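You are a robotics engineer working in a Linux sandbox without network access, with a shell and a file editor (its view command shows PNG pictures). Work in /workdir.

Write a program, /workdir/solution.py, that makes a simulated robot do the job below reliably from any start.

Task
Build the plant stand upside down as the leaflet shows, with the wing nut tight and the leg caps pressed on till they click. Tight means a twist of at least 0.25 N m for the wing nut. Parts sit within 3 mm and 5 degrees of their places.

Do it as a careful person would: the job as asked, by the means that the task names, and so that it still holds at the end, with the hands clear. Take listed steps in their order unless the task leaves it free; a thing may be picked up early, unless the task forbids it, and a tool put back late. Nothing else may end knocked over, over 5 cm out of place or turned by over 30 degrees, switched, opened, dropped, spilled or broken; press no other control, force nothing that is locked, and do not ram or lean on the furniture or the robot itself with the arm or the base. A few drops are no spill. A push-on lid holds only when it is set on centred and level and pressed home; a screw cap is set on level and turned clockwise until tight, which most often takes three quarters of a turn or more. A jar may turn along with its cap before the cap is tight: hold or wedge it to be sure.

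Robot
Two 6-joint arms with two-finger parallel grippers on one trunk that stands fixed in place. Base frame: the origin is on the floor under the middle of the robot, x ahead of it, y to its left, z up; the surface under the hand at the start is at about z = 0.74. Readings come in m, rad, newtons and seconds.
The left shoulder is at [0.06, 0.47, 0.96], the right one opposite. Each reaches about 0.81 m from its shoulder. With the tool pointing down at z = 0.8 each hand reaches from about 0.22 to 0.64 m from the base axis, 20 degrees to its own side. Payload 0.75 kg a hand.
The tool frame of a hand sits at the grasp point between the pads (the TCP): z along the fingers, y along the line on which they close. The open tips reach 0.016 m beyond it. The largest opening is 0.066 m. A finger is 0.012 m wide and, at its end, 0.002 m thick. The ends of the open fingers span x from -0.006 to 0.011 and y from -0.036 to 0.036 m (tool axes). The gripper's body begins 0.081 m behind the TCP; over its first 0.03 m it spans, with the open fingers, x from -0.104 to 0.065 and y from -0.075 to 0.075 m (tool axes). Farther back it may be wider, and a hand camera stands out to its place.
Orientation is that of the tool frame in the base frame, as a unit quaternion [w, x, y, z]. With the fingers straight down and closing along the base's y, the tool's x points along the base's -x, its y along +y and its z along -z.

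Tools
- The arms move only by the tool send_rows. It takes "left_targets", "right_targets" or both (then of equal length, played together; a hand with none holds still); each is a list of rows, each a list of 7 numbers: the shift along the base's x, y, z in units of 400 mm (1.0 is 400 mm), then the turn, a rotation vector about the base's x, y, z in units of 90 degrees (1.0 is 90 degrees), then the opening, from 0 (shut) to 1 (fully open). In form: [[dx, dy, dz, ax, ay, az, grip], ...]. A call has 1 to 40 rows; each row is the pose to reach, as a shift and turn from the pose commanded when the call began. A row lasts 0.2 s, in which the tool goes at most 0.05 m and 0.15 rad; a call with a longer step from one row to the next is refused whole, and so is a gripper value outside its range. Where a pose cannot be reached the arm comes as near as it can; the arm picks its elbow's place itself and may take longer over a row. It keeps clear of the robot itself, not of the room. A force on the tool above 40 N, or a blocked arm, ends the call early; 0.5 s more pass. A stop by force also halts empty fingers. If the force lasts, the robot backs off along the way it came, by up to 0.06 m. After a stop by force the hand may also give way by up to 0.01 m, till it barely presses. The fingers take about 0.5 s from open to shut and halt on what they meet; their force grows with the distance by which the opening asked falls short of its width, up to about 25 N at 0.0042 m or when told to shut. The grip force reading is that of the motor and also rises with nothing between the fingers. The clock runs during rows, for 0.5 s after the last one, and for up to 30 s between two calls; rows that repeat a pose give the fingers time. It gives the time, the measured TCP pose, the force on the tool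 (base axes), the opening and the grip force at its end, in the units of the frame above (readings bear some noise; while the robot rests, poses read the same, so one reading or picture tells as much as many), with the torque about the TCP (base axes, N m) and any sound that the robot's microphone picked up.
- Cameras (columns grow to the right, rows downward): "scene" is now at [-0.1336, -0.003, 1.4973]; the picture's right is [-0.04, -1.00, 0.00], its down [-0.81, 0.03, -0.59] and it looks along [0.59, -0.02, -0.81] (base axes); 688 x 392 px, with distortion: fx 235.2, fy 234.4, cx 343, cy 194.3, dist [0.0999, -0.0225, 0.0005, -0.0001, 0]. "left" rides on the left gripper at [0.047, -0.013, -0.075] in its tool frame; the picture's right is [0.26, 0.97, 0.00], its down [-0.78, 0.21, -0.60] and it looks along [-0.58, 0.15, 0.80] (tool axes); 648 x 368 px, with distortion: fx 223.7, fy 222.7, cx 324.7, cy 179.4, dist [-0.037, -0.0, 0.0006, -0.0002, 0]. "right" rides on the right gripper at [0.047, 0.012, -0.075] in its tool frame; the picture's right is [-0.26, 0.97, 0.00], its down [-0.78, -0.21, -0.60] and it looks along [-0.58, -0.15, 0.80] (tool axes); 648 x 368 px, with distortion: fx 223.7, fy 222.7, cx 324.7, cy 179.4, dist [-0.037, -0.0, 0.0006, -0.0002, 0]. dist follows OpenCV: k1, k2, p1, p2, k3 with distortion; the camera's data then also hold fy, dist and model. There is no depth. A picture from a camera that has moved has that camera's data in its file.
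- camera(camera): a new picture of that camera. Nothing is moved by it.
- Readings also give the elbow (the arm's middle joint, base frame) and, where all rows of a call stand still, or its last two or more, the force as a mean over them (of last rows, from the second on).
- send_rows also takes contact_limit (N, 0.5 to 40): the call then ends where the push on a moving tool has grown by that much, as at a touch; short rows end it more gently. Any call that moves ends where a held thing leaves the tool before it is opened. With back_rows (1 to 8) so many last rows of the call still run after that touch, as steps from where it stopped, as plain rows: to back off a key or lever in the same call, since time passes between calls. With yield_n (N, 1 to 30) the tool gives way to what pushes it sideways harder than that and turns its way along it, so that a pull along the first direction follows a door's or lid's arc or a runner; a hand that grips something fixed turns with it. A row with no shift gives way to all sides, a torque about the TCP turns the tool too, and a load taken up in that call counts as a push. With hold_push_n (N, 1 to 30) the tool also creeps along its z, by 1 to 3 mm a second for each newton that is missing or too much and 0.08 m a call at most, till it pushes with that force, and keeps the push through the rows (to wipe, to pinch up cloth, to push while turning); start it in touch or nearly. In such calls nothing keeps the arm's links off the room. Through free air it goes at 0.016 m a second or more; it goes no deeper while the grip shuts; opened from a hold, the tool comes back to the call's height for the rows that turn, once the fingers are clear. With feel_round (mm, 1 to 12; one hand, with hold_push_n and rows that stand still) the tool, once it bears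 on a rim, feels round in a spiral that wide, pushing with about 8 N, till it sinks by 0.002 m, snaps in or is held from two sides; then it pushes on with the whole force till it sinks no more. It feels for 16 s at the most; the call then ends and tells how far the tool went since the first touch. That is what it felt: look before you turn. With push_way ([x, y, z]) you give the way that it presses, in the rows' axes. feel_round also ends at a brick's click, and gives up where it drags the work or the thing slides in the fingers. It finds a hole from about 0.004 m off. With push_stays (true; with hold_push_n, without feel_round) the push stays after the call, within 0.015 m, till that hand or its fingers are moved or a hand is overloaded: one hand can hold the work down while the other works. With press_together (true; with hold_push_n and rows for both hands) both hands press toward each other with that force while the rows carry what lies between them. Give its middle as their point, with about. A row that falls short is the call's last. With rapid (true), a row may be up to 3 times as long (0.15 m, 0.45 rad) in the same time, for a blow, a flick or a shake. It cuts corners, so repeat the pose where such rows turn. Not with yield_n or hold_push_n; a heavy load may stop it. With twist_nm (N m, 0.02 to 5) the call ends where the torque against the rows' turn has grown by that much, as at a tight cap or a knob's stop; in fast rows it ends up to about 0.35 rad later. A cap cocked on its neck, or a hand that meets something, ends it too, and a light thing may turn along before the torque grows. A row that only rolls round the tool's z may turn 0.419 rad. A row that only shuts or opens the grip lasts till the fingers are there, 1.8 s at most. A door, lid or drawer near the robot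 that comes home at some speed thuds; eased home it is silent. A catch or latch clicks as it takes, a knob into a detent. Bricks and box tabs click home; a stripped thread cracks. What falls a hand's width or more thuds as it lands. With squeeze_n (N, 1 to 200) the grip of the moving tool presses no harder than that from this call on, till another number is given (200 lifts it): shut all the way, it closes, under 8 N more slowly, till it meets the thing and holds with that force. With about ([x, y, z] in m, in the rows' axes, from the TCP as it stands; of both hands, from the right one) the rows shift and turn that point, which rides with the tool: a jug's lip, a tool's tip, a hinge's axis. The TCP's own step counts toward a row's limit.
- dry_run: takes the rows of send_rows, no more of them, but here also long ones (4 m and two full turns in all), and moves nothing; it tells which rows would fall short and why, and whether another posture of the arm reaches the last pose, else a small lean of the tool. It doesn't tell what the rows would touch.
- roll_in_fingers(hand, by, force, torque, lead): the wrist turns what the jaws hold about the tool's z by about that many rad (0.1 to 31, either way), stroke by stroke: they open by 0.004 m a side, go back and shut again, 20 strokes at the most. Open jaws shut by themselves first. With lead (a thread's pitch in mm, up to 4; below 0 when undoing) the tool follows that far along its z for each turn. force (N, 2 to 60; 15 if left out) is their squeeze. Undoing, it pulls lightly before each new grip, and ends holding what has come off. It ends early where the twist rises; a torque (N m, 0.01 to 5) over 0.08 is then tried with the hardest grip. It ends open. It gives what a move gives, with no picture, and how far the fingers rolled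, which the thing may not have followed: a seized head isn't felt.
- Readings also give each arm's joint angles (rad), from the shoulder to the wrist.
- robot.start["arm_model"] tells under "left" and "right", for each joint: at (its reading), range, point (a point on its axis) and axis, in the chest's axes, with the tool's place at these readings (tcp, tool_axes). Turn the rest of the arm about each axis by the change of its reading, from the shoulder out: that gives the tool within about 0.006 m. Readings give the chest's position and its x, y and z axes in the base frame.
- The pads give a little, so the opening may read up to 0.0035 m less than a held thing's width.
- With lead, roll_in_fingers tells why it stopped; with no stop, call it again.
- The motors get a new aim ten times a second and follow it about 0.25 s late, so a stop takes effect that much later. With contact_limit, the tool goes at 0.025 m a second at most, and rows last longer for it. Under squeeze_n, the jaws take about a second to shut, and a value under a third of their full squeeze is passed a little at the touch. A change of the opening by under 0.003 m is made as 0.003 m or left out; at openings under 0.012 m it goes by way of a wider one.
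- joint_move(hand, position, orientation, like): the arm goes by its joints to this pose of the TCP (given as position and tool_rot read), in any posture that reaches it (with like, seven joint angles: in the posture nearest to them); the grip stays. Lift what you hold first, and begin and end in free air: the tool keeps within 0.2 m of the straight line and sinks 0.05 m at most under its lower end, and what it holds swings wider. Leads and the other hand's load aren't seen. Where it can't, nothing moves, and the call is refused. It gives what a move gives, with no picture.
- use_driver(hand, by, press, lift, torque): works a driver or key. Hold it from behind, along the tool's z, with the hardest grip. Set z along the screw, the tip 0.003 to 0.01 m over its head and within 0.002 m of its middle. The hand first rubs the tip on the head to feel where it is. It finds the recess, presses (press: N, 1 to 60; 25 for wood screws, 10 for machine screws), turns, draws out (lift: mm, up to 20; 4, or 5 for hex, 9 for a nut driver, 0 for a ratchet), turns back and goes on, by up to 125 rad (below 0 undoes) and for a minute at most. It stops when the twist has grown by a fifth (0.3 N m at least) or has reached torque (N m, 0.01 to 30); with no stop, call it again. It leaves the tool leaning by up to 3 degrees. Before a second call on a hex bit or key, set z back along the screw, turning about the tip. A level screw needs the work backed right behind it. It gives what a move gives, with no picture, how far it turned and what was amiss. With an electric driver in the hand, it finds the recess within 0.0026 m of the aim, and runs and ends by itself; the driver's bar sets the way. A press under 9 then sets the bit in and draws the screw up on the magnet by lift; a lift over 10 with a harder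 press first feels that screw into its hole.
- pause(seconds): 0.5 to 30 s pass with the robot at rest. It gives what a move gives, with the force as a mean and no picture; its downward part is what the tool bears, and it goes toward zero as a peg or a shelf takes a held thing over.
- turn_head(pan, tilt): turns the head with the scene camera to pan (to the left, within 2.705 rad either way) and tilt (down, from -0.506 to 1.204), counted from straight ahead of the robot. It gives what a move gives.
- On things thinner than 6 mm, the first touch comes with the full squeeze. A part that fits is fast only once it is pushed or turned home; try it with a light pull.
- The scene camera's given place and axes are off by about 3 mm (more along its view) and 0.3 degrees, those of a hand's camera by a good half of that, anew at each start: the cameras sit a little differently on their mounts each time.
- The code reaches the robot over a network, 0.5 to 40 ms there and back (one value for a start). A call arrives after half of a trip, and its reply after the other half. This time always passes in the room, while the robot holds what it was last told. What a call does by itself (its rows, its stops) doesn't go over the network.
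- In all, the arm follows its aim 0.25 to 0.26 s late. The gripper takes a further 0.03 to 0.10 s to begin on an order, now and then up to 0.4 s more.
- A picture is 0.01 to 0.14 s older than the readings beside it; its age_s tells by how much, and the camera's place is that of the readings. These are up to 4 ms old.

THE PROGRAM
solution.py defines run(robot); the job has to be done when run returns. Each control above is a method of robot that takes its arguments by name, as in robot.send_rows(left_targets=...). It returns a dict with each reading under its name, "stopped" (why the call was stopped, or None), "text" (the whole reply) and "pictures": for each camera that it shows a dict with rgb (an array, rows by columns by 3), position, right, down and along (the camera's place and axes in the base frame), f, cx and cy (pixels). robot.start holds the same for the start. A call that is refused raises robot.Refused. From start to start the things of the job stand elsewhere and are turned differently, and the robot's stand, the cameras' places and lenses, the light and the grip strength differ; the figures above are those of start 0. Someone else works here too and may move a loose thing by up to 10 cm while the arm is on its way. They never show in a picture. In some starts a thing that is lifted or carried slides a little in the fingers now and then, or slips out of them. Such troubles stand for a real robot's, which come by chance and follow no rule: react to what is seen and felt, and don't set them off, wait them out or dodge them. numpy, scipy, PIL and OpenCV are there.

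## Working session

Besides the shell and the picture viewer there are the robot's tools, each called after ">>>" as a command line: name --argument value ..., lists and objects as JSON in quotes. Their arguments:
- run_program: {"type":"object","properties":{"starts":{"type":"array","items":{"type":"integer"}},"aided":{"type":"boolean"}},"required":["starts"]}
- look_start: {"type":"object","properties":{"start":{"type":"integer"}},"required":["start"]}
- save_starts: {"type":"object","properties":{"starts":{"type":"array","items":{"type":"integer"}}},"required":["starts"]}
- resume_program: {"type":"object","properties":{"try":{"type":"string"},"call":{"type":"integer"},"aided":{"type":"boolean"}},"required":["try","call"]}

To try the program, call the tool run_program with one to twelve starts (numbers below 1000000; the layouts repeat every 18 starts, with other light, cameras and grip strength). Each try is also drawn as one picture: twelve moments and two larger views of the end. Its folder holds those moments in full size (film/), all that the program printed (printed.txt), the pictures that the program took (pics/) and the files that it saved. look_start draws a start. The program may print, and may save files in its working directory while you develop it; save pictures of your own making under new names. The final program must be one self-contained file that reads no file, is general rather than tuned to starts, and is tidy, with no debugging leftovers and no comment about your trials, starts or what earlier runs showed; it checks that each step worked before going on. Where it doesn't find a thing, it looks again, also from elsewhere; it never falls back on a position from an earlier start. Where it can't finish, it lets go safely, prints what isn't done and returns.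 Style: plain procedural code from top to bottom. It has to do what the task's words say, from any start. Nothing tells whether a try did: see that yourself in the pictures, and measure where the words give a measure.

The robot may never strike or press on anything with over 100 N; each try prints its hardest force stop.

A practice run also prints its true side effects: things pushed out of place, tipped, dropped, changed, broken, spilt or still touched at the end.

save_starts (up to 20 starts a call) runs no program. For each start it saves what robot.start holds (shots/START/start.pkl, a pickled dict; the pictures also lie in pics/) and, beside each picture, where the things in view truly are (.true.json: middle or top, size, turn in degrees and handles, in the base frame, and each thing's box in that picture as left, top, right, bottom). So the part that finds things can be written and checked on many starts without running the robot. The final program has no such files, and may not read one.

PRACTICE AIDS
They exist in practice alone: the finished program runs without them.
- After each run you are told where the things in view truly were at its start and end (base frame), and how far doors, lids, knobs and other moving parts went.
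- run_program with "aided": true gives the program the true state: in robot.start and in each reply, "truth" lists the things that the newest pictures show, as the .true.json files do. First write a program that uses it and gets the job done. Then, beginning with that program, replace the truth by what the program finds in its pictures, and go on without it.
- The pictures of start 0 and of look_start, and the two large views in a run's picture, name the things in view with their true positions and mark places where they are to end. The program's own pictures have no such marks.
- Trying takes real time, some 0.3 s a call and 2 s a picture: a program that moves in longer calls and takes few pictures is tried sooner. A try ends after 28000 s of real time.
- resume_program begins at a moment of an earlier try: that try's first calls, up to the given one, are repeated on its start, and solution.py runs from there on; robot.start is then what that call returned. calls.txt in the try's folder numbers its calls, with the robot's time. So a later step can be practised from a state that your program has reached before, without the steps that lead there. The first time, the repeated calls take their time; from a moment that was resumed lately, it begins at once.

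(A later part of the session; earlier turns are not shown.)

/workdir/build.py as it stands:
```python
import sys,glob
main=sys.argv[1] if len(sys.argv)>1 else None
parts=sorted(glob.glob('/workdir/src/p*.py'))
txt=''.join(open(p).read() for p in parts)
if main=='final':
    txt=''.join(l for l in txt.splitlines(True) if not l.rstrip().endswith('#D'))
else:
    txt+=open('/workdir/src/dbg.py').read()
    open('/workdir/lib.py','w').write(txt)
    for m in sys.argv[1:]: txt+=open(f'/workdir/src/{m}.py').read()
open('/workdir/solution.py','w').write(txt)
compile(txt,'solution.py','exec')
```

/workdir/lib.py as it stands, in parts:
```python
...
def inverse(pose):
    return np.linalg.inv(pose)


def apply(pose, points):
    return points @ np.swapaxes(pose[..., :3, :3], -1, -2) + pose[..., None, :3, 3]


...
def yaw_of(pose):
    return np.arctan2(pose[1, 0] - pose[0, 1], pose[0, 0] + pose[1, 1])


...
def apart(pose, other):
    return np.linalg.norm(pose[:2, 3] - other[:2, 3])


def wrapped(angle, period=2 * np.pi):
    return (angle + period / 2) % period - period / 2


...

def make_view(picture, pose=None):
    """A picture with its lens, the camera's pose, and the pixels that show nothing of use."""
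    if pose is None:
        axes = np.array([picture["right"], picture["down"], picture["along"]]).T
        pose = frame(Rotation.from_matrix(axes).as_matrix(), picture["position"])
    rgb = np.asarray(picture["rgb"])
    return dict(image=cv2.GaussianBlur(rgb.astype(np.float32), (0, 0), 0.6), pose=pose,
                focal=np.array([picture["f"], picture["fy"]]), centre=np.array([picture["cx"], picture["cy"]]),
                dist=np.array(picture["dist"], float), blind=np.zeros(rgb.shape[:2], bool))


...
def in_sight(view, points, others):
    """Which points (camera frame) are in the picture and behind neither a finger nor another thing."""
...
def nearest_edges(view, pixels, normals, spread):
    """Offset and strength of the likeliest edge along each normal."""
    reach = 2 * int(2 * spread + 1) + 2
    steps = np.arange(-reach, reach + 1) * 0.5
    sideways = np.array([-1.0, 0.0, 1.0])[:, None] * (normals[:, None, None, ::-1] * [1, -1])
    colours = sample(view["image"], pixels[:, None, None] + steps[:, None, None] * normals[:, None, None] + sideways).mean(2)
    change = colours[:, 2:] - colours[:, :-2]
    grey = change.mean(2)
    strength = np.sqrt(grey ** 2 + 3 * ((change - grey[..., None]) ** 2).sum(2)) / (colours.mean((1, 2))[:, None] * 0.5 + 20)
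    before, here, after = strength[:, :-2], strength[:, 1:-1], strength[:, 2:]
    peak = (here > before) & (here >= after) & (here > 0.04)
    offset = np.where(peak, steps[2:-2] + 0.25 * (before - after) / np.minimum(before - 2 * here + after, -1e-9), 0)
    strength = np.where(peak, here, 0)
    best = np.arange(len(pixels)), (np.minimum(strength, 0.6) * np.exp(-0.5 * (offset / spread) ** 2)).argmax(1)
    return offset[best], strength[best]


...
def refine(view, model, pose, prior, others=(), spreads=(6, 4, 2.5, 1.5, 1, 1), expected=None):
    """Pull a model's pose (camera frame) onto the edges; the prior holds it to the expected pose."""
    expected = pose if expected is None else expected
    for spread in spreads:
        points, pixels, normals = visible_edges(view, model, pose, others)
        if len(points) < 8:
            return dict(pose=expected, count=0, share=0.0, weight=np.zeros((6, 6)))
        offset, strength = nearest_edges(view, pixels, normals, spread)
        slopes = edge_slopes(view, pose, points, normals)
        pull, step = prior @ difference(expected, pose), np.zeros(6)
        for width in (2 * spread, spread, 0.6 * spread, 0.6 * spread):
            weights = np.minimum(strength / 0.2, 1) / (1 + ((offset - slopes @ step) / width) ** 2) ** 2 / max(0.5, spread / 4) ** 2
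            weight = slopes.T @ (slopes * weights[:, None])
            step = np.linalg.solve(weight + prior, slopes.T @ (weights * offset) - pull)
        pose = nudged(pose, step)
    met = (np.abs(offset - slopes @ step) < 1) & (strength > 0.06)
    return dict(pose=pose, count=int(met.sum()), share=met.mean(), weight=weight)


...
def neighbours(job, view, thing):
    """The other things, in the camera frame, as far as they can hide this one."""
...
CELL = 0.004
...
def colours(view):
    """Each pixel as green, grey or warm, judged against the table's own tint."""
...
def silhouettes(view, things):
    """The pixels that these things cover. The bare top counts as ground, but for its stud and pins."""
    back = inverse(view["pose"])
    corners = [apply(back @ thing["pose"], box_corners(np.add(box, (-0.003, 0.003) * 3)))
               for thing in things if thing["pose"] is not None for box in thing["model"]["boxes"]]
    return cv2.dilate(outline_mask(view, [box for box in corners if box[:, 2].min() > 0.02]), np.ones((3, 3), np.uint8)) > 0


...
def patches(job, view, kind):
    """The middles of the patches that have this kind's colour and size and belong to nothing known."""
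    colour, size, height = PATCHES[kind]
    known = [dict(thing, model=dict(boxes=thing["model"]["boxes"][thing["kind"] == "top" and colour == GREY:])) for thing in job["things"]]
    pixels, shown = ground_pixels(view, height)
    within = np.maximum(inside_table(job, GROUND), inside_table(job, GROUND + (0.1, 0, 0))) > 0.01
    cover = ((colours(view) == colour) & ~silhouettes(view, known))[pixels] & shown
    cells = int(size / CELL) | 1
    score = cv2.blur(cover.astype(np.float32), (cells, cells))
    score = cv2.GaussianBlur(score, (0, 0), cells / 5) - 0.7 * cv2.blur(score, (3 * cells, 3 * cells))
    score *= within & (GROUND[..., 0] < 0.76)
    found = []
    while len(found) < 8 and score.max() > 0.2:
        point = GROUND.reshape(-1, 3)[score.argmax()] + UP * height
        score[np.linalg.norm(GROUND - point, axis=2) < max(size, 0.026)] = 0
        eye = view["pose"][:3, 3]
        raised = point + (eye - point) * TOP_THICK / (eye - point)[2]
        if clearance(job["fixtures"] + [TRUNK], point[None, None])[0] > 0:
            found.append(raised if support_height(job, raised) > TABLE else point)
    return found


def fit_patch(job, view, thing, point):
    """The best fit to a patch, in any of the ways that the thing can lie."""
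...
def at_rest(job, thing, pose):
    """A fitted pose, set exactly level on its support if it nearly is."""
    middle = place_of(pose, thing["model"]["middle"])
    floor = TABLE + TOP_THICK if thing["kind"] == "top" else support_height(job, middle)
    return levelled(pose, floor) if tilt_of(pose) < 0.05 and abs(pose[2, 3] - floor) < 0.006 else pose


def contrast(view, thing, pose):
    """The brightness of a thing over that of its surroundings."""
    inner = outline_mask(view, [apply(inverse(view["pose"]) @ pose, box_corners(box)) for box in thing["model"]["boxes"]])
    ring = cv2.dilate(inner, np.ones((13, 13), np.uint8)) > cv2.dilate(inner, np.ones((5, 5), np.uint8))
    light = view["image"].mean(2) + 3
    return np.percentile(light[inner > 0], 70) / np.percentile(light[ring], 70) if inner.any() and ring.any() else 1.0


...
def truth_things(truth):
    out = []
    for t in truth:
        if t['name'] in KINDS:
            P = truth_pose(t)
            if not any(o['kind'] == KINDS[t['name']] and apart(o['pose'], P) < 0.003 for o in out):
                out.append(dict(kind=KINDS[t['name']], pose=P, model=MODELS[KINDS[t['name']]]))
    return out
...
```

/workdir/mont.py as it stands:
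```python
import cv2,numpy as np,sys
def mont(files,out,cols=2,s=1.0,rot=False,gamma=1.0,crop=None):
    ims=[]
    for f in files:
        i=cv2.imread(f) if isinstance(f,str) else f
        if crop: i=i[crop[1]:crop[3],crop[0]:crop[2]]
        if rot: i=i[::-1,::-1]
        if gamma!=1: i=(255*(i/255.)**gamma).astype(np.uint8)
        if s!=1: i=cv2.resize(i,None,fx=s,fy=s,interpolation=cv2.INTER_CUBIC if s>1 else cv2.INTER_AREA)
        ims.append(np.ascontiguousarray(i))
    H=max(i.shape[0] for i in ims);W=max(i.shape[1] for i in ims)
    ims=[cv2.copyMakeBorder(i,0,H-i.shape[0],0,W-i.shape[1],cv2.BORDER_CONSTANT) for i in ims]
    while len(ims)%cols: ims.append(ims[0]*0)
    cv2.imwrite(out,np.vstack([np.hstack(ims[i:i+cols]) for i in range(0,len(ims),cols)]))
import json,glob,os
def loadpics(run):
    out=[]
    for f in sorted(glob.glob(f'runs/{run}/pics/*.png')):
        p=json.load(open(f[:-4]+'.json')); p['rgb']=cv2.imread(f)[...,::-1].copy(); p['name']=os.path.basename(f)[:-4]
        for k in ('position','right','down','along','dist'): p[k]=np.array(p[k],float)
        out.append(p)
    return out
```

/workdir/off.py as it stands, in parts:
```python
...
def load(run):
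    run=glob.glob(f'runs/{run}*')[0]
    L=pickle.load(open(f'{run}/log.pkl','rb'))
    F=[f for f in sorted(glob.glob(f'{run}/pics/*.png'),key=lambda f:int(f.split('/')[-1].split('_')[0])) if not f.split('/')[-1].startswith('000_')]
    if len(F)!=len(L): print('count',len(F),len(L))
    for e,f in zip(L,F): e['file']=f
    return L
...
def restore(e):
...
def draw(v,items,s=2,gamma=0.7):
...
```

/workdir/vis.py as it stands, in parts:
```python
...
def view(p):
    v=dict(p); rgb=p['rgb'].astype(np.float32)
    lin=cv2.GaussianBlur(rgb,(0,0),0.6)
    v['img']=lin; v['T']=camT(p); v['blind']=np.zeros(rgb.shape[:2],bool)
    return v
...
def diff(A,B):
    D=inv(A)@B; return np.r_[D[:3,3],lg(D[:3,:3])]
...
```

>>> run_program --starts '[54,55,56,57,58,59,60,61,63,64,66,69]' --aided true

```text
start 54: the program ran to its end; ended at 209 s after 64 calls; force stops 0; side effects: none; picture: runs/020_start54/film.png
truly, at the start (base frame, m): oak top middle [0.486, -0.124, 0.764], turned 17.0 degrees; short gold leg middle [0.348, 0.148, 0.8], turned -111.0 degrees; short gold leg middle [0.325, -0.562, 0.8], turned 140.0 degrees; short gold leg middle [0.499, -0.385, 0.8], turned -90.0 degrees; short gold leg middle [0.495, 0.159, 0.8], turned -159.0 degrees; clamp disc middle [0.326, 0.296, 0.748], turned 9.0 degrees; leg cap middle [0.295, -0.368, 0.75], turned -114.0 degrees; leg cap middle [0.266, -0.261, 0.75], turned -3.0 degrees; leg cap middle [0.315, -0.306, 0.75], turned 44.0 degrees; leg cap middle [0.626, -0.364, 0.75], turned 89.0 degrees; wing nut middle [0.502, 0.375, 0.753], turned -33.0 degrees
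truly, at the end (base frame, m): oak top middle [0.486, -0.124, 0.764], turned 17.0 degrees; short gold leg middle [0.348, 0.148, 0.8], turned -111.0 degrees; short gold leg middle [0.325, -0.562, 0.8], turned 140.0 degrees; short gold leg middle [0.499, -0.385, 0.8], turned -90.0 degrees; short gold leg middle [0.495, 0.159, 0.8], turned -159.0 degrees; clamp disc middle [0.326, 0.296, 0.748], turned 9.0 degrees; leg cap middle [0.295, -0.368, 0.75], turned -114.0 degrees; leg cap middle [0.266, -0.261, 0.75], turned -3.0 degrees; leg cap middle [0.315, -0.306, 0.75], turned 44.0 degrees; leg cap middle [0.626, -0.364, 0.75], turned 89.0 degrees; wing nut middle [0.502, 0.375, 0.753], turned -33.0 degrees; wax tin middle [0.82, 0.42, 0.77], turned -78.0 degrees

start 55: the program ran to its end; ended at 202 s after 65 calls; force stops 0; side effects: none; picture: runs/020_start55/film.png
truly, at the start (base frame, m): oak top middle [0.465, -0.134, 0.764], turned 177.0 degrees; short gold leg middle [0.388, 0.083, 0.8], turned -83.0 degrees; short gold leg middle [0.398, -0.399, 0.8], turned -109.0 degrees; short gold leg middle [0.479, -0.608, 0.8], turned -116.0 degrees; short gold leg middle [0.588, 0.099, 0.8], turned -42.0 degrees; clamp disc middle [0.53, 0.287, 0.748], turned 69.0 degrees; leg cap middle [0.38, -0.495, 0.75], turned -80.0 degrees; leg cap middle [0.54, -0.321, 0.75], turned -76.0 degrees; leg cap middle [0.337, -0.554, 0.75], turned -172.0 degrees; leg cap middle [0.549, -0.405, 0.75], turned -96.0 degrees; wing nut middle [0.375, 0.218, 0.753], turned 81.0 degrees; stop pin middle [0.42, 0.84, 0.77], turned -90.0 degrees; stop pin middle [0.37, 0.84, 0.77], turned -90.0 degrees; stop pin middle [0.47, 0.84, 0.77], turned -90.0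 degrees; pin holder middle [0.42, 0.865, 0.751], turned -90.0 degrees; stop pin middle [0.42, 0.89, 0.77], turned -90.0 degrees
truly, at the end (base frame, m): oak top middle [0.465, -0.134, 0.764], turned 177.0 degrees; short gold leg middle [0.388, 0.083, 0.8], turned -83.0 degrees; short gold leg middle [0.398, -0.399, 0.8], turned -109.0 degrees; short gold leg middle [0.479, -0.608, 0.8], turned -116.0 degrees; short gold leg middle [0.588, 0.099, 0.8], turned -42.0 degrees; clamp disc middle [0.53, 0.287, 0.748], turned 69.0 degrees; leg cap middle [0.38, -0.495, 0.75], turned -80.0 degrees; leg cap middle [0.54, -0.321, 0.75], turned -76.0 degrees; leg cap middle [0.337, -0.554, 0.75], turned -172.0 degrees; leg cap middle [0.549, -0.405, 0.75], turned -96.0 degrees; wing nut middle [0.375, 0.218, 0.753], turned 81.0 degrees

start 56: the program ran to its end; ended at 204 s after 65 calls; force stops 0; side effects: none; picture: runs/020_start56/film.png
truly, at the start (base frame, m): oak top middle [0.533, -0.041, 0.764], turned -87.0 degrees; short gold leg middle [0.468, 0.184, 0.8], turned -40.0 degrees; short gold leg middle [0.6, -0.415, 0.8], turned -84.0 degrees; short gold leg middle [0.494, -0.232, 0.8], turned -86.0 degrees; short gold leg middle [0.659, 0.263, 0.8], turned 30.0 degrees; clamp disc middle [0.471, 0.399, 0.748], turned -49.0 degrees; leg cap middle [0.531, -0.554, 0.75], turned 26.0 degrees; leg cap middle [0.408, -0.386, 0.75], turned -124.0 degrees; leg cap middle [0.375, -0.237, 0.75], turned -146.0 degrees; leg cap middle [0.594, -0.201, 0.75], turned 165.0 degrees; wing nut middle [0.642, 0.449, 0.753], turned 118.0 degrees
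truly, at the end (base frame, m): oak top middle [0.533, -0.041, 0.764], turned -87.0 degrees; short gold leg middle [0.468, 0.184, 0.8], turned -40.0 degrees; short gold leg middle [0.6, -0.415, 0.8], turned -84.0 degrees; short gold leg middle [0.494, -0.232, 0.8], turned -86.0 degrees; short gold leg middle [0.659, 0.263, 0.8], turned 30.0 degrees; clamp disc middle [0.471, 0.399, 0.748], turned -49.0 degrees; leg cap middle [0.531, -0.554, 0.75], turned 26.0 degrees; leg cap middle [0.408, -0.386, 0.75], turned -124.0 degrees; leg cap middle [0.375, -0.237, 0.75], turned -146.0 degrees; leg cap middle [0.594, -0.201, 0.75], turned 165.0 degrees; wing nut middle [0.642, 0.449, 0.753], turned 118.0 degrees; wax tin middle [0.92, 0.47, 0.77], turned -78.0 degrees

start 57: the program ran to its end; ended at 220 s after 67 calls; force stops 0; side effects: none; picture: runs/020_start57/film.png
truly, at the start (base frame, m): oak top middle [0.479, -0.057, 0.764], turned -9.0 degrees; short gold leg middle [0.395, 0.19, 0.8], turned -162.0 degrees; short gold leg middle [0.411, -0.323, 0.8], turned 91.0 degrees; short gold leg middle [0.612, -0.35, 0.8], turned 96.0 degrees; short gold leg middle [0.544, 0.24, 0.8], turned -74.0 degrees; clamp disc middle [0.365, 0.326, 0.748], turned -5.0 degrees; leg cap middle [0.552, -0.472, 0.75], turned -105.0 degrees; leg cap middle [0.567, -0.241, 0.75], turned -141.0 degrees; leg cap middle [0.39, -0.445, 0.75], turned 80.0 degrees; leg cap middle [0.439, -0.404, 0.75], turned -156.0 degrees; wing nut middle [0.717, 0.327, 0.753], turned -14.0 degrees
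truly, at the end (base frame, m): oak top middle [0.479, -0.057, 0.764], turned -9.0 degrees; short gold leg middle [0.395, 0.19, 0.8], turned -162.0 degrees; short gold leg middle [0.411, -0.323, 0.8], turned 91.0 degrees; short gold leg middle [0.612, -0.35, 0.8], turned 96.0 degrees; short gold leg middle [0.544, 0.24, 0.8], turned -74.0 degrees; clamp disc middle [0.365, 0.326, 0.748], turned -5.0 degrees; leg cap middle [0.552, -0.472, 0.75], turned -105.0 degrees; leg cap middle [0.567, -0.241, 0.75], turned -141.0 degrees; leg cap middle [0.39, -0.445, 0.75], turned 80.0 degrees; leg cap middle [0.439, -0.404, 0.75], turned -156.0 degrees; wing nut middle [0.717, 0.327, 0.753], turned -14.0 degrees; wax tin middle [0.87, 0.42, 0.77], turned -78.0 degrees; leaflet middle [0.816, -0.086, 0.873], turned -96.0 degrees

start 58: the program ran to its end; ended at 213 s after 65 calls; force stops 0; side effects: none; picture: runs/020_start58/film.png
truly, at the start (base frame, m): oak top middle [0.472, -0.12, 0.764], turned -176.0 degrees; short gold leg middle [0.452, 0.123, 0.8], turned 69.0 degrees; short gold leg middle [0.379, -0.534, 0.8], turned -146.0 degrees; short gold leg middle [0.459, -0.352, 0.8], turned 9.0 degrees; short gold leg middle [0.605, 0.109, 0.8], turned -51.0 degrees; clamp disc middle [0.446, 0.305, 0.748], turned 112.0 degrees; leg cap middle [0.561, -0.355, 0.75], turned -160.0 degrees; leg cap middle [0.314, -0.207, 0.75], turned -95.0 degrees; leg cap middle [0.546, -0.469, 0.75], turned -144.0 degrees; leg cap middle [0.315, -0.061, 0.75], turned -174.0 degrees; wing nut middle [0.601, 0.281, 0.753], turned -119.0 degrees
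truly, at the end (base frame, m): oak top middle [0.472, -0.12, 0.764], turned -176.0 degrees; short gold leg middle [0.452, 0.123, 0.8], turned 69.0 degrees; short gold leg middle [0.379, -0.534, 0.8], turned -146.0 degrees; short gold leg middle [0.459, -0.352, 0.8], turned 9.0 degrees; short gold leg middle [0.605, 0.109, 0.8], turned -51.0 degrees; clamp disc middle [0.446, 0.305, 0.748], turned 112.0 degrees; leg cap middle [0.561, -0.355, 0.75], turned -160.0 degrees; leg cap middle [0.314, -0.207, 0.75], turned -95.0 degrees; leg cap middle [0.546, -0.469, 0.75], turned -144.0 degrees; leg cap middle [0.315, -0.061, 0.75], turned -174.0 degrees; wing nut middle [0.601, 0.281, 0.753], turned -119.0 degrees; wax tin middle [0.87, 0.42, 0.77], turned -78.0 degrees

start 59: the program ran to its end; ended at 206 s after 65 calls; force stops 0; side effects: none; picture: runs/020_start59/film.png
truly, at the start (base frame, m): oak top middle [0.41, 0.075, 0.764], turned -90.0 degrees; short gold leg middle [0.34, 0.26, 0.8], turned -87.0 degrees; short gold leg middle [0.335, -0.165, 0.8], turned -16.0 degrees; short gold leg middle [0.491, -0.155, 0.8], turned 92.0 degrees; short gold leg middle [0.515, 0.294, 0.8], turned 113.0 degrees; clamp disc middle [0.365, 0.561, 0.748], turned -106.0 degrees; leg cap middle [0.558, -0.327, 0.75], turned 116.0 degrees; leg cap middle [0.37, -0.303, 0.75], turned 82.0 degrees; leg cap middle [0.33, -0.259, 0.75], turned -170.0 degrees; leg cap middle [0.315, -0.394, 0.75], turned 27.0 degrees; wing nut middle [0.247, 0.464, 0.753], turned -98.0 degrees; leaflet middle [0.703, 0.037, 0.873], turned -91.0 degrees
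truly, at the end (base frame, m): oak top middle [0.41, 0.075, 0.764], turned -90.0 degrees; short gold leg middle [0.34, 0.26, 0.8], turned -87.0 degrees; short gold leg middle [0.335, -0.165, 0.8], turned -16.0 degrees; short gold leg middle [0.491, -0.155, 0.8], turned 92.0 degrees; short gold leg middle [0.515, 0.294, 0.8], turned 113.0 degrees; clamp disc middle [0.365, 0.561, 0.748], turned -106.0 degrees; leg cap middle [0.558, -0.327, 0.75], turned 116.0 degrees; leg cap middle [0.37, -0.303, 0.75], turned 82.0 degrees; leg cap middle [0.33, -0.259, 0.75], turned -170.0 degrees; leg cap middle [0.315, -0.394, 0.75], turned 27.0 degrees; wing nut middle [0.247, 0.464, 0.753], turned -98.0 degrees

start 60: the program ran to its end; ended at 209 s after 65 calls; force stops 0; side effects: none; picture: runs/020_start60/film.png
truly, at the start (base frame, m): oak top middle [0.39, 0.008, 0.764], turned -90.0 degrees; short gold leg middle [0.28, 0.255, 0.8], turned -73.0 degrees; short gold leg middle [0.468, -0.33, 0.8], turned -94.0 degrees; short gold leg middle [0.31, -0.211, 0.8], turned 86.0 degrees; short gold leg middle [0.451, 0.251, 0.8], turned -6.0 degrees; clamp disc middle [0.246, 0.493, 0.748], turned 127.0 degrees; leg cap middle [0.267, -0.369, 0.75], turned 103.0 degrees; leg cap middle [0.218, 0.023, 0.75], turned -28.0 degrees; leg cap middle [0.457, -0.192, 0.75], turned 78.0 degrees; leg cap middle [0.403, -0.431, 0.75], turned -77.0 degrees; wing nut middle [0.395, 0.372, 0.753], turned 44.0 degrees; leaflet middle [0.691, -0.081, 0.873], turned -92.0 degrees
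truly, at the end (base frame, m): oak top middle [0.39, 0.008, 0.764], turned -90.0 degrees; short gold leg middle [0.28, 0.255, 0.8], turned -73.0 degrees; short gold leg middle [0.468, -0.33, 0.8], turned -94.0 degrees; short gold leg middle [0.31, -0.211, 0.8], turned 86.0 degrees; short gold leg middle [0.451, 0.251, 0.8], turned -6.0 degrees; clamp disc middle [0.246, 0.493, 0.748], turned 127.0 degrees; leg cap middle [0.267, -0.369, 0.75], turned 103.0 degrees; leg cap middle [0.218, 0.023, 0.75], turned -28.0 degrees; leg cap middle [0.457, -0.192, 0.75], turned 78.0 degrees; leg cap middle [0.403, -0.431, 0.75], turned -77.0 degrees; wing nut middle [0.395, 0.372, 0.753], turned 44.0 degrees; wax tin middle [0.77, 0.52, 0.77], turned -78.0 degrees

start 61: the program ran to its end; ended at 215 s after 66 calls; force stops 0; side effects: none; picture: runs/020_start61/film.png
truly, at the start (base frame, m): oak top middle [0.449, 0.046, 0.764], turned -35.0 degrees; short gold leg middle [0.322, 0.329, 0.8], turned -180.0 degrees; short gold leg middle [0.437, -0.227, 0.8], turned 112.0 degrees; short gold leg middle [0.595, -0.377, 0.8], turned -133.0 degrees; short gold leg middle [0.589, 0.457, 0.8], turned 48.0 degrees; clamp disc middle [0.368, 0.46, 0.748], turned 174.0 degrees; leg cap middle [0.532, -0.163, 0.75], turned 40.0 degrees; leg cap middle [0.632, -0.171, 0.75], turned 24.0 degrees; leg cap middle [0.289, -0.492, 0.75], turned -129.0 degrees; leg cap middle [0.55, -0.277, 0.75], turned -20.0 degrees; wing nut middle [0.489, 0.246, 0.753], turned -7.0 degrees; leaflet middle [0.786, -0.045, 0.873], turned -86.0 degrees
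truly, at the end (base frame, m): oak top middle [0.449, 0.046, 0.764], turned -35.0 degrees; short gold leg middle [0.322, 0.329, 0.8], turned -180.0 degrees; short gold leg middle [0.437, -0.227, 0.8], turned 112.0 degrees; short gold leg middle [0.595, -0.377, 0.8], turned -133.0 degrees; short gold leg middle [0.589, 0.457, 0.8], turned 48.0 degrees; clamp disc middle [0.368, 0.46, 0.748], turned 174.0 degrees; leg cap middle [0.532, -0.163, 0.75], turned 40.0 degrees; leg cap middle [0.632, -0.171, 0.75], turned 24.0 degrees; leg cap middle [0.289, -0.492, 0.75], turned -129.0 degrees; leg cap middle [0.55, -0.277, 0.75], turned -20.0 degrees; wing nut middle [0.489, 0.246, 0.753], turned -7.0 degrees; leaflet middle [0.786, -0.045, 0.873], turned -86.0 degrees; wax tin middle [0.82, 0.52, 0.77], turned -78.0 degrees

start 63: the program ran to its end; ended at 202 s after 64 calls; force stops 0; side effects: none; picture: runs/020_start63/film.png
truly, at the start (base frame, m): oak top middle [0.451, -0.098, 0.764], turned -94.0 degrees; short gold leg middle [0.328, 0.13, 0.8], turned -148.0 degrees; short gold leg middle [0.313, -0.325, 0.8], turned -144.0 degrees; short gold leg middle [0.518, -0.378, 0.8], turned 164.0 degrees; short gold leg middle [0.511, 0.128, 0.8], turned 11.0 degrees; clamp disc middle [0.337, 0.39, 0.748], turned -99.0 degrees; leg cap middle [0.399, -0.435, 0.75], turned 133.0 degrees; leg cap middle [0.46, -0.506, 0.75], turned 82.0 degrees; leg cap middle [0.417, -0.371, 0.75], turned -78.0 degrees; leg cap middle [0.28, -0.485, 0.75], turned -58.0 degrees; wing nut middle [0.516, 0.228, 0.753], turned 117.0 degrees; leaflet middle [0.721, -0.117, 0.873], turned -93.0 degrees
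truly, at the end (base frame, m): oak top middle [0.451, -0.098, 0.764], turned -94.0 degrees; short gold leg middle [0.328, 0.13, 0.8], turned -148.0 degrees; short gold leg middle [0.313, -0.325, 0.8], turned -144.0 degrees; short gold leg middle [0.518, -0.378, 0.8], turned 164.0 degrees; short gold leg middle [0.511, 0.128, 0.8], turned 11.0 degrees; clamp disc middle [0.337, 0.39, 0.748], turned -99.0 degrees; leg cap middle [0.399, -0.435, 0.75], turned 133.0 degrees; leg cap middle [0.46, -0.506, 0.75], turned 82.0 degrees; leg cap middle [0.417, -0.371, 0.75], turned -78.0 degrees; leg cap middle [0.28, -0.485, 0.75], turned -58.0 degrees; wing nut middle [0.516, 0.228, 0.753], turned 117.0 degrees; wax tin middle [0.77, 0.42, 0.77], turned -78.0 degrees; leaflet middle [0.721, -0.117, 0.873], turned -93.0 degrees

start 64: the program ran to its end; ended at 199 s after 63 calls; force stops 0; side effects: none; picture: runs/020_start64/film.png
truly, at the start (base frame, m): oak top middle [0.474, -0.06, 0.764], turned 77.0 degrees; short gold leg middle [0.39, 0.202, 0.8], turned -91.0 degrees; short gold leg middle [0.429, -0.307, 0.8], turned 20.0 degrees; short gold leg middle [0.689, -0.444, 0.8], turned -111.0 degrees; short gold leg middle [0.688, 0.243, 0.8], turned -127.0 degrees; clamp disc middle [0.518, 0.368, 0.748], turned -136.0 degrees; leg cap middle [0.559, -0.284, 0.75], turned 70.0 degrees; leg cap middle [0.503, -0.483, 0.75], turned 176.0 degrees; leg cap middle [0.619, -0.249, 0.75], turned 94.0 degrees; leg cap middle [0.369, -0.44, 0.75], turned -63.0 degrees; wing nut middle [0.545, 0.256, 0.753], turned -111.0 degrees
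truly, at the end (base frame, m): oak top middle [0.474, -0.06, 0.764], turned 77.0 degrees; short gold leg middle [0.39, 0.202, 0.8], turned -91.0 degrees; short gold leg middle [0.429, -0.307, 0.8], turned 20.0 degrees; short gold leg middle [0.689, -0.444, 0.8], turned -111.0 degrees; short gold leg middle [0.688, 0.243, 0.8], turned -127.0 degrees; clamp disc middle [0.518, 0.368, 0.748], turned -136.0 degrees; leg cap middle [0.559, -0.284, 0.75], turned 70.0 degrees; leg cap middle [0.503, -0.483, 0.75], turned 176.0 degrees; leg cap middle [0.619, -0.249, 0.75], turned 94.0 degrees; leg cap middle [0.369, -0.44, 0.75], turned -63.0 degrees; wing nut middle [0.545, 0.256, 0.753], turned -111.0 degrees; wax tin middle [0.87, 0.42, 0.77], turned -78.0 degrees

start 66: the program ran to its end; ended at 217 s after 66 calls; force stops 0; side effects: none; picture: runs/020_start66/film.png
truly, at the start (base frame, m): oak top middle [0.537, 0.084, 0.764], turned -100.0 degrees; short gold leg middle [0.388, 0.396, 0.8], turned -109.0 degrees; short gold leg middle [0.408, -0.193, 0.8], turned 125.0 degrees; short gold leg middle [0.677, -0.224, 0.8], turned 171.0 degrees; short gold leg middle [0.618, 0.3, 0.8], turned -76.0 degrees; clamp disc middle [0.464, 0.568, 0.748], turned -85.0 degrees; leg cap middle [0.476, -0.374, 0.75], turned 114.0 degrees; leg cap middle [0.453, -0.423, 0.75], turned 95.0 degrees; leg cap middle [0.511, -0.247, 0.75], turned -79.0 degrees; leg cap middle [0.511, -0.291, 0.75], turned -74.0 degrees; wing nut middle [0.618, 0.428, 0.753], turned 71.0 degrees
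truly, at the end (base frame, m): oak top middle [0.537, 0.084, 0.764], turned -100.0 degrees; short gold leg middle [0.388, 0.396, 0.8], turned -109.0 degrees; short gold leg middle [0.408, -0.193, 0.8], turned 125.0 degrees; short gold leg middle [0.677, -0.224, 0.8], turned 171.0 degrees; short gold leg middle [0.618, 0.3, 0.8], turned -76.0 degrees; clamp disc middle [0.464, 0.568, 0.748], turned -85.0 degrees; leg cap middle [0.476, -0.374, 0.75], turned 114.0 degrees; leg cap middle [0.453, -0.423, 0.75], turned 95.0 degrees; leg cap middle [0.511, -0.247, 0.75], turned -79.0 degrees; leg cap middle [0.511, -0.291, 0.75], turned -74.0 degrees; wing nut middle [0.618, 0.428, 0.753], turned 71.0 degrees; wax tin middle [0.87, 0.57, 0.77], turned -78.0 degrees; leaflet middle [0.826, 0.171, 0.873], turned -80.0 degrees

start 69: the program ran to its end; ended at 209 s after 65 calls; force stops 0; side effects: none; picture: runs/020_start69/film.png
truly, at the start (base frame, m): oak top middle [0.462, 0.034, 0.764], turned -85.0 degrees; short gold leg middle [0.378, 0.299, 0.8], turned 146.0 degrees; short gold leg middle [0.443, -0.236, 0.8], turned 147.0 degrees; short gold leg middle [0.602, -0.216, 0.8], turned 98.0 degrees; short gold leg middle [0.561, 0.241, 0.8], turned 167.0 degrees; clamp disc middle [0.462, 0.5, 0.748], turned 120.0 degrees; leg cap middle [0.452, -0.394, 0.75], turned 121.0 degrees; leg cap middle [0.331, -0.129, 0.75], turned -9.0 degrees; leg cap middle [0.556, -0.435, 0.75], turned 70.0 degrees; leg cap middle [0.553, -0.131, 0.75], turned -3.0 degrees; wing nut middle [0.626, 0.351, 0.753], turned -12.0 degrees
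truly, at the end (base frame, m): oak top middle [0.462, 0.034, 0.764], turned -85.0 degrees; short gold leg middle [0.378, 0.299, 0.8], turned 146.0 degrees; short gold leg middle [0.443, -0.236, 0.8], turned 147.0 degrees; short gold leg middle [0.602, -0.216, 0.8], turned 98.0 degrees; short gold leg middle [0.561, 0.241, 0.8], turned 167.0 degrees; clamp disc middle [0.462, 0.5, 0.748], turned 120.0 degrees; leg cap middle [0.452, -0.394, 0.75], turned 121.0 degrees; leg cap middle [0.331, -0.129, 0.75], turned -9.0 degrees; leg cap middle [0.556, -0.435, 0.75], turned 70.0 degrees; leg cap middle [0.553, -0.131, 0.75], turned -3.0 degrees; wing nut middle [0.626, 0.351, 0.753], turned -12.0 degrees; wax tin middle [0.87, 0.52, 0.77], turned -78.0 degrees; leaflet middle [0.797, 0.106, 0.873], turned -98.0 degrees
```

```bash
cd /workdir && cat > ds.py <<'EOF'
from off import *
def dataset(pat='020_start*'):
    out={}
    for r in sorted(glob.glob('runs/'+pat)):
        L=load(r[5:]); TR=pickle.load(open(r+'/truth.pkl','rb'))
        out[int(r.split('start')[1])]=(L,truth_things(sum(TR,[])))
    return out
EOF
cat > a5.py <<'EOF'
from ds import *
D=dataset(); ims=[]
for s,(L,T) in D.items():
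    job,arm,v=restore(L[13])
    g=v['image'].mean(2); 
    dx=v['image'][:,1:]-v['image'][:,:-1]; gr=dx.mean(2); st=np.sqrt(gr**2+3*((dx-gr[...,None])**2).sum(2))
    print(s,len(L),len(T),'grain',[np.median(st[(g[:,1:]>a)&(g[:,1:]<=b)]).round(2) for a,b in ((0,25),(25,50),(50,100),(100,255))],np.median(st).round(2))
    c=colours(v); pal=np.array([(0,120,0),(200,200,200),(0,120,255)],np.uint8)[c]; pal[v['blind']]=0
    ims+=[draw(v,[],1,1.0),pal]
mont(ims[:12],'v/a.png',4,0.75)
EOF
python a5.py
```

```text
54 24 11 grain [np.float32(1.9), np.float32(2.07), np.float32(2.05), np.float32(2.24)] 2.02
55 24 11 grain [np.float32(1.65), np.float32(1.69), np.float32(1.8), np.float32(1.8)] 1.74
56 24 11 grain [np.float32(0.69), np.float32(0.73), np.float32(0.92), np.float32(1.05)] 0.78
57 24 11 grain [np.float32(1.92), np.float32(2.13), np.float32(2.06), np.float32(2.13)] 2.03
58 24 11 grain [np.float32(0.7), np.float32(0.84), np.float32(0.89), np.float32(1.09)] 0.81
59 24 11 grain [np.float32(1.37), np.float32(1.4), np.float32(1.57), np.float32(1.54)] 1.43
60 24 11 grain [np.float32(0.96), np.float32(1.15), np.float32(1.07), np.float32(1.16)] 1.05
61 24 11 grain [np.float32(1.74), np.float32(1.84), np.float32(1.89), np.float32(1.92)] 1.84
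63 24 11 grain [np.float32(1.68), np.float32(1.77), np.float32(1.8), np.float32(2.39)] 1.8
64 24 11 grain [np.float32(0.7), np.float32(0.75), np.float32(0.88), np.float32(1.08)] 0.8
66 24 11 grain [np.float32(1.21), np.float32(1.36), np.float32(1.36), np.float32(1.53)] 1.32
69 24 11 grain [np.float32(0.65), np.float32(0.78), np.float32(0.85), np.float32(1.0)] 0.77
```

View /workdir/v/a.png

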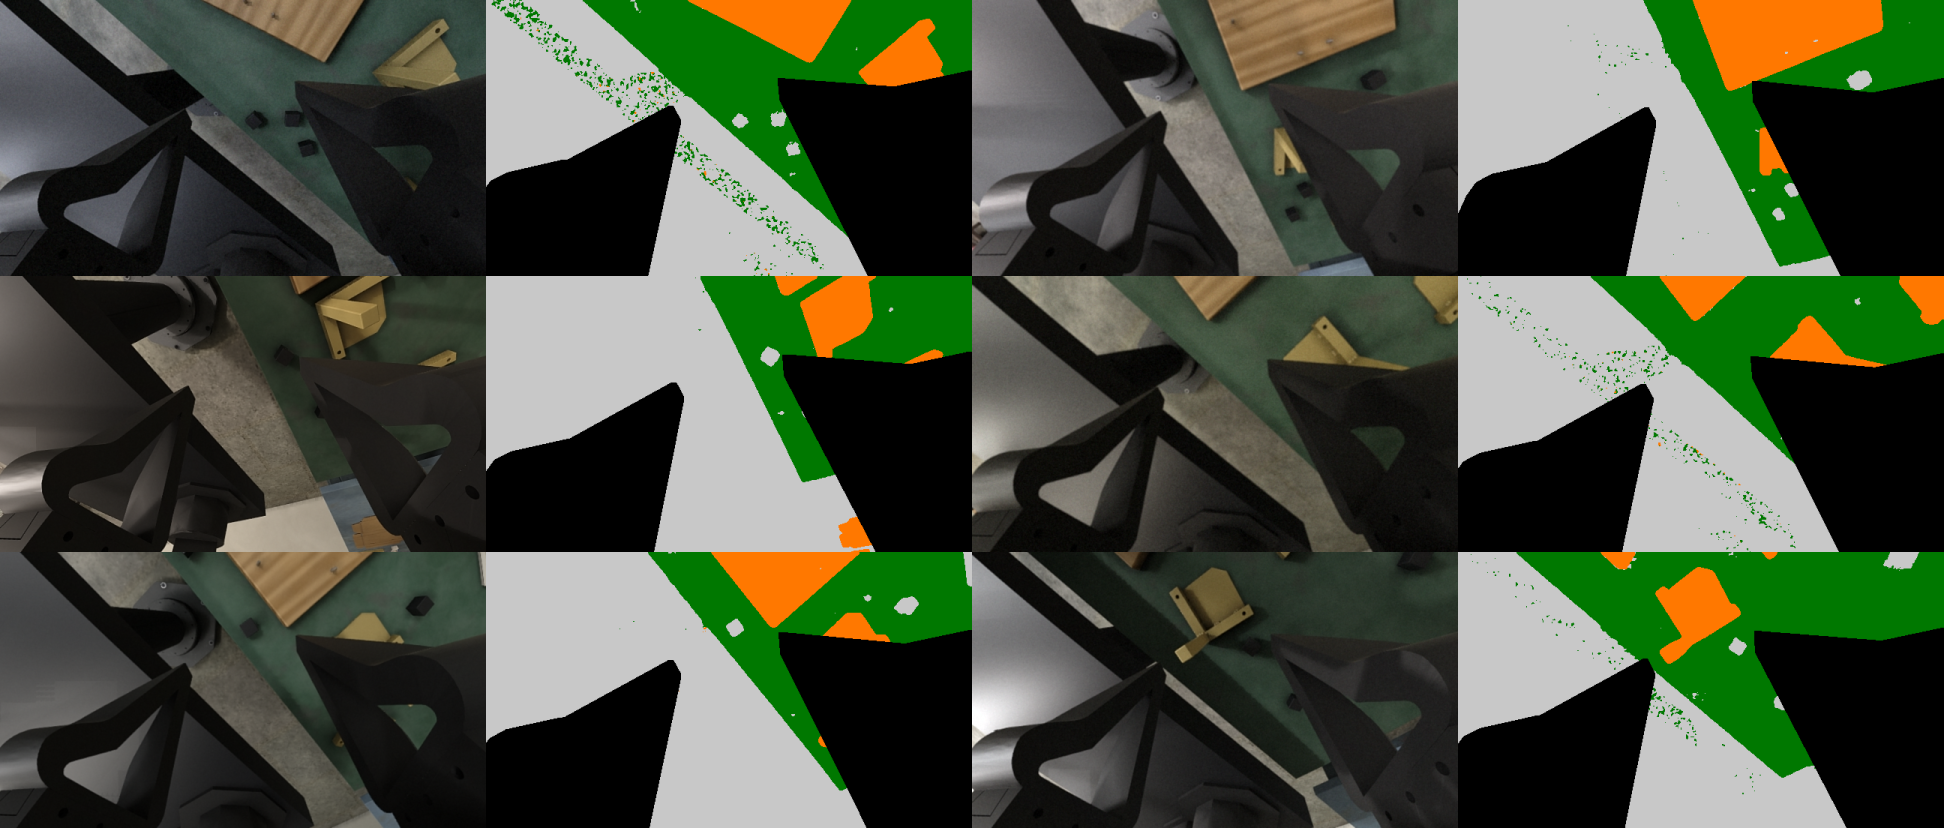

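```bash
cd /workdir && python - <<'EOF'
import re
p='src/p3_vision.py'; s=open(p).read()
s=s.replace('''    rgb = np.asarray(picture["rgb"])
    return dict(image=cv2.GaussianBlur(rgb.astype(np.float32), (0, 0), 0.6), pose=pose,
                focal=np.array([picture["f"], picture["fy"]]), centre=np.array([picture["cx"], picture["cy"]]),
                dist=np.array(picture["dist"], float), blind=np.zeros(rgb.shape[:2], bool))
''','''    image = cv2.GaussianBlur(np.asarray(picture["rgb"], np.float32), (0, 0), 0.6)
    return dict(image=image, grain=np.median(colour_step(np.diff(image[::4], axis=1))), pose=pose,
                focal=np.array([picture["f"], picture["fy"]]), centre=np.array([picture["cx"], picture["cy"]]),
                dist=np.array(picture["dist"], float), blind=np.zeros(image.shape[:2], bool))
''')
s=s.replace('''def make_view(picture, pose=None):''','''def colour_step(change):
    grey = change.mean(-1)
    return np.sqrt(grey ** 2 + 3 * ((change - grey[..., None]) ** 2).sum(-1))


def make_view(picture, pose=None):''')
s=s.replace('''    change = colours[:, 2:] - colours[:, :-2]
    grey = change.mean(2)
    strength = np.sqrt(grey ** 2 + 3 * ((change - grey[..., None]) ** 2).sum(2)) / (colours.mean((1, 2))[:, None] * 0.5 + 20)
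''','''    strength = (colour_step(colours[:, 2:] - colours[:, :-2]) - view["grain"]) / (colours.mean((1, 2))[:, None] * 0.5 + 20)
''')
s=s.replace("(here > 0.04)","(here > 0.015)").replace("(strength > 0.06)","(strength > 0.025)")
open(p,'w').write(s)
p='src/p7_survey.py'; s=open(p).read()
a=s.index('    cover = ((colours(view) == colour)'); b=s.index('    score *= within')
s=s[:a]+'''    cover = ((colours(view) == colour) & ~silhouettes(view, known))[pixels] & shown
    cells = int(size / CELL) | 1
    score = cv2.GaussianBlur(cv2.blur(cover.astype(np.float32), (cells, cells)), (0, 0), cells / 5)
    if size > 0.04:
        score -= 0.7 * cv2.blur(cover.astype(np.float32), (3 * cells, 3 * cells))
    else:
        score -= 1.4 * cv2.blur((cover | ~shown).astype(np.float32), (17, 17))
'''+s[b:]
open(p,'w').write(s)
EOF
python build.py xrun; cat > c4.py <<'EOF'
from ds import *
import lib
D=dataset(); rows=[]
for s,(L,T) in D.items():
    for e in L[11:]:
        job,arm,v=restore(e)
        for t in job['things']:
            if t['kind'] in('cap','nut'): t['pose']=None
        back=inverse(v['pose']); got=set()
        for kind in ('cap','nut'):
            th=next(t for t in job['things'] if t['kind']==kind)
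            for p in patches(job,v,kind):
                d=np.linalg.norm(p-v['pose'][:3,3])
                if d>0.5: continue
                f=fit_patch(job,v,th,p); pose=at_rest(job,th,f['pose'])
                u=min(T,key=lambda u:apart(u['pose'],pose)); ok=apart(u['pose'],pose)<0.02
                ye=wrapped(yaw_of(pose)-yaw_of(u['pose']),th['model']['period'])
                rows.append((s,e['n'],kind,u['kind'] if ok else '-',d,f['count'],f['share'],contrast(v,th,pose),ye,pose[0,3],pose[1,3]))
                if ok: got.add(id(u))
        for u in T:
            if u['kind'] in('cap','nut') and id(u) not in got:
                P=apply(back@u['pose'],u['model']['points']*1.5)
                if in_sight(v,P,neighbours(job,v,None)).all() and np.linalg.norm(P[0])<0.45: print('no patch',s,e['n'],u['kind'],u['pose'][:2,3],np.linalg.norm(P[0]).round(2))
pickle.dump(rows,open('v/rows.pkl','wb'))
for k in ('cap','nut'):
    for u in ('cap','nut','-'):
        R=np.array([r[4:] for r in rows if r[2]==k and r[3]==u])
        if len(R): print('model',k,'true',u,len(R),'share',np.percentile(R[:,2],(0,5,25,50,95,100)).round(2),'contrast',np.percentile(R[:,3],(0,5,50,95,100)).round(2),'yaw>0.15',(np.abs(R[:,4])>0.15).sum())
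for r in rows:
    if r[3]=='-' and r[6]>0.5 or (r[2]==r[3] and (r[6]<0.66 or abs(r[8])>0.15)): print(r[:4],np.round(r[4:],2))
EOF
time python c4.py
```

```text
no patch 57 12 cap [ 0.439 -0.404] 0.32
model cap true cap 169 share [0.53 0.71 0.86 0.9  0.98 1.  ] contrast [0.33 0.47 0.59 1.24 1.94] yaw>0.15 2
model cap true nut 38 share [0.25 0.33 0.41 0.45 0.59 0.63] contrast [0.45 0.56 0.96 1.09 1.3 ] yaw>0.15 33
model cap true - 75 share [0.07 0.18 0.36 0.42 0.68 0.72] contrast [0.18 0.52 1.01 1.79 3.36] yaw>0.15 52
model nut true cap 140 share [0.21 0.23 0.3  0.35 0.47 0.51] contrast [0.33 0.61 0.81 1.01 1.72] yaw>0.15 133
model nut true nut 41 share [0.74 0.77 0.81 0.86 0.94 0.95] contrast [0.86 0.94 1.3  1.74 1.93] yaw>0.15 1
model nut true - 92 share [0.06 0.13 0.27 0.37 0.56 1.  ] contrast [0.38 0.62 0.96 1.75 2.82] yaw>0.15 80
(55, 22, 'cap', '-') [ 0.48 74.    0.72  0.9   0.08  0.66 -0.03]
(55, 22, 'cap', '-') [ 0.41 60.    0.6   1.37  0.63  0.72  0.17]
(55, 22, 'nut', '-') [ 0.49 54.    0.81  0.93  0.08  0.7  -0.04]
(55, 22, 'nut', '-') [ 0.41 65.    0.51  0.96  0.64  0.72  0.18]
(55, 23, 'cap', '-') [ 0.41 57.    0.56  1.37  0.65  0.72  0.17]
(57, 12, 'cap', '-') [ 0.32 32.    0.68  0.85 -0.05  0.43 -0.38]
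(57, 12, 'nut', '-') [ 0.32 12.    1.    1.05  0.03  0.42 -0.38]
(57, 17, 'cap', '-') [ 0.44 42.    0.58  2.69  0.23  0.75  0.13]
(58, 18, 'cap', '-') [ 0.43 70.    0.71  1.61 -0.43  0.71 -0.33]
(58, 18, 'nut', '-') [ 0.44 67.    0.54  0.95 -0.95  0.71 -0.36]
(58, 20, 'cap', '-') [ 0.32 57.    0.56  1.02 -0.37  0.28 -0.41]
(59, 13, 'cap', 'cap') [ 0.3  36.    0.53  0.52  0.34  0.34 -0.26]
(59, 19, 'nut', '-') [ 0.46 63.    0.54  0.72 -1.03  0.32 -0.24]
(60, 12, 'cap', '-') [ 0.38 60.    0.65  1.25 -0.68  0.74 -0.5 ]
(60, 13, 'cap', '-') [ 0.4  55.    0.53  1.75  0.16  0.61 -0.2 ]
(60, 15, 'cap', '-') [ 0.43 63.    0.61  1.29 -0.59  0.28  0.69]
(60, 15, 'cap', '-') [ 0.32 36.    0.52  0.96  0.24  0.19  0.27]
(60, 16, 'cap', 'cap') [ 0.29 38.    0.58  0.79  0.02  0.23  0.02]
(60, 16, 'nut', '-') [ 0.5  34.    0.56  1.04 -0.32  0.2   0.44]
(60, 18, 'cap', '-') [ 0.29 58.    0.57  0.87  0.23  0.61 -0.21]
(60, 19, 'cap', '-') [ 0.38 71.    0.7   1.31  0.04  0.74 -0.48]
(60, 20, 'cap', 'cap') [ 0.49 81.    0.84  0.77 -0.56  0.22  0.02]
(60, 22, 'cap', '-') [ 0.39 52.    0.53  1.39 -0.52  0.62  0.1 ]
(61, 13, 'cap', 'cap') [ 0.37 41.    0.65  0.33 -0.06  0.55 -0.28]
(61, 14, 'cap', '-') [ 0.49 55.    0.56  0.55 -0.68  0.6   0.68]
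(61, 15, 'cap', '-') [ 0.43 58.    0.56  0.97  0.09  0.31  0.69]
(63, 12, 'cap', '-') [ 0.31 64.    0.68  1.14  0.24  0.63 -0.31]
(64, 16, 'cap', '-') [ 0.29 37.    0.56  0.74  0.17  0.27  0.01]
(64, 18, 'cap', '-') [ 0.35 43.    0.57  3.36 -0.36  0.69 -0.28]
(64, 18, 'nut', '-') [ 0.36 65.    0.56  2.82  1.18  0.69 -0.29]
(66, 15, 'nut', 'nut') [ 0.47 87.    0.78  1.04 -0.17  0.62  0.43]
(69, 14, 'cap', '-') [ 0.5  61.    0.62  0.45 -0.46  0.62  0.69]
(69, 18, 'cap', '-') [ 0.43 52.    0.54  1.26 -0.08  0.7  -0.01]
(69, 18, 'cap', '-') [ 0.44 54.    0.56  1.65 -0.01  0.7   0.03]
(69, 18, 'cap', '-') [ 0.41 48.    0.51  1.67 -0.06  0.69 -0.02]
(69, 18, 'nut', '-') [ 0.44 76.    0.54  1.8  -0.6   0.69  0.02]
(69, 18, 'nut', '-') [ 0.42 73.    0.59  1.82 -0.61  0.69 -0.02]
(69, 18, 'nut', '-') [ 0.46 74.    0.6   1.01  0.59  0.7   0.06]
real	1m12.051s
user	1m41.167s
sys	0m1.728s
```

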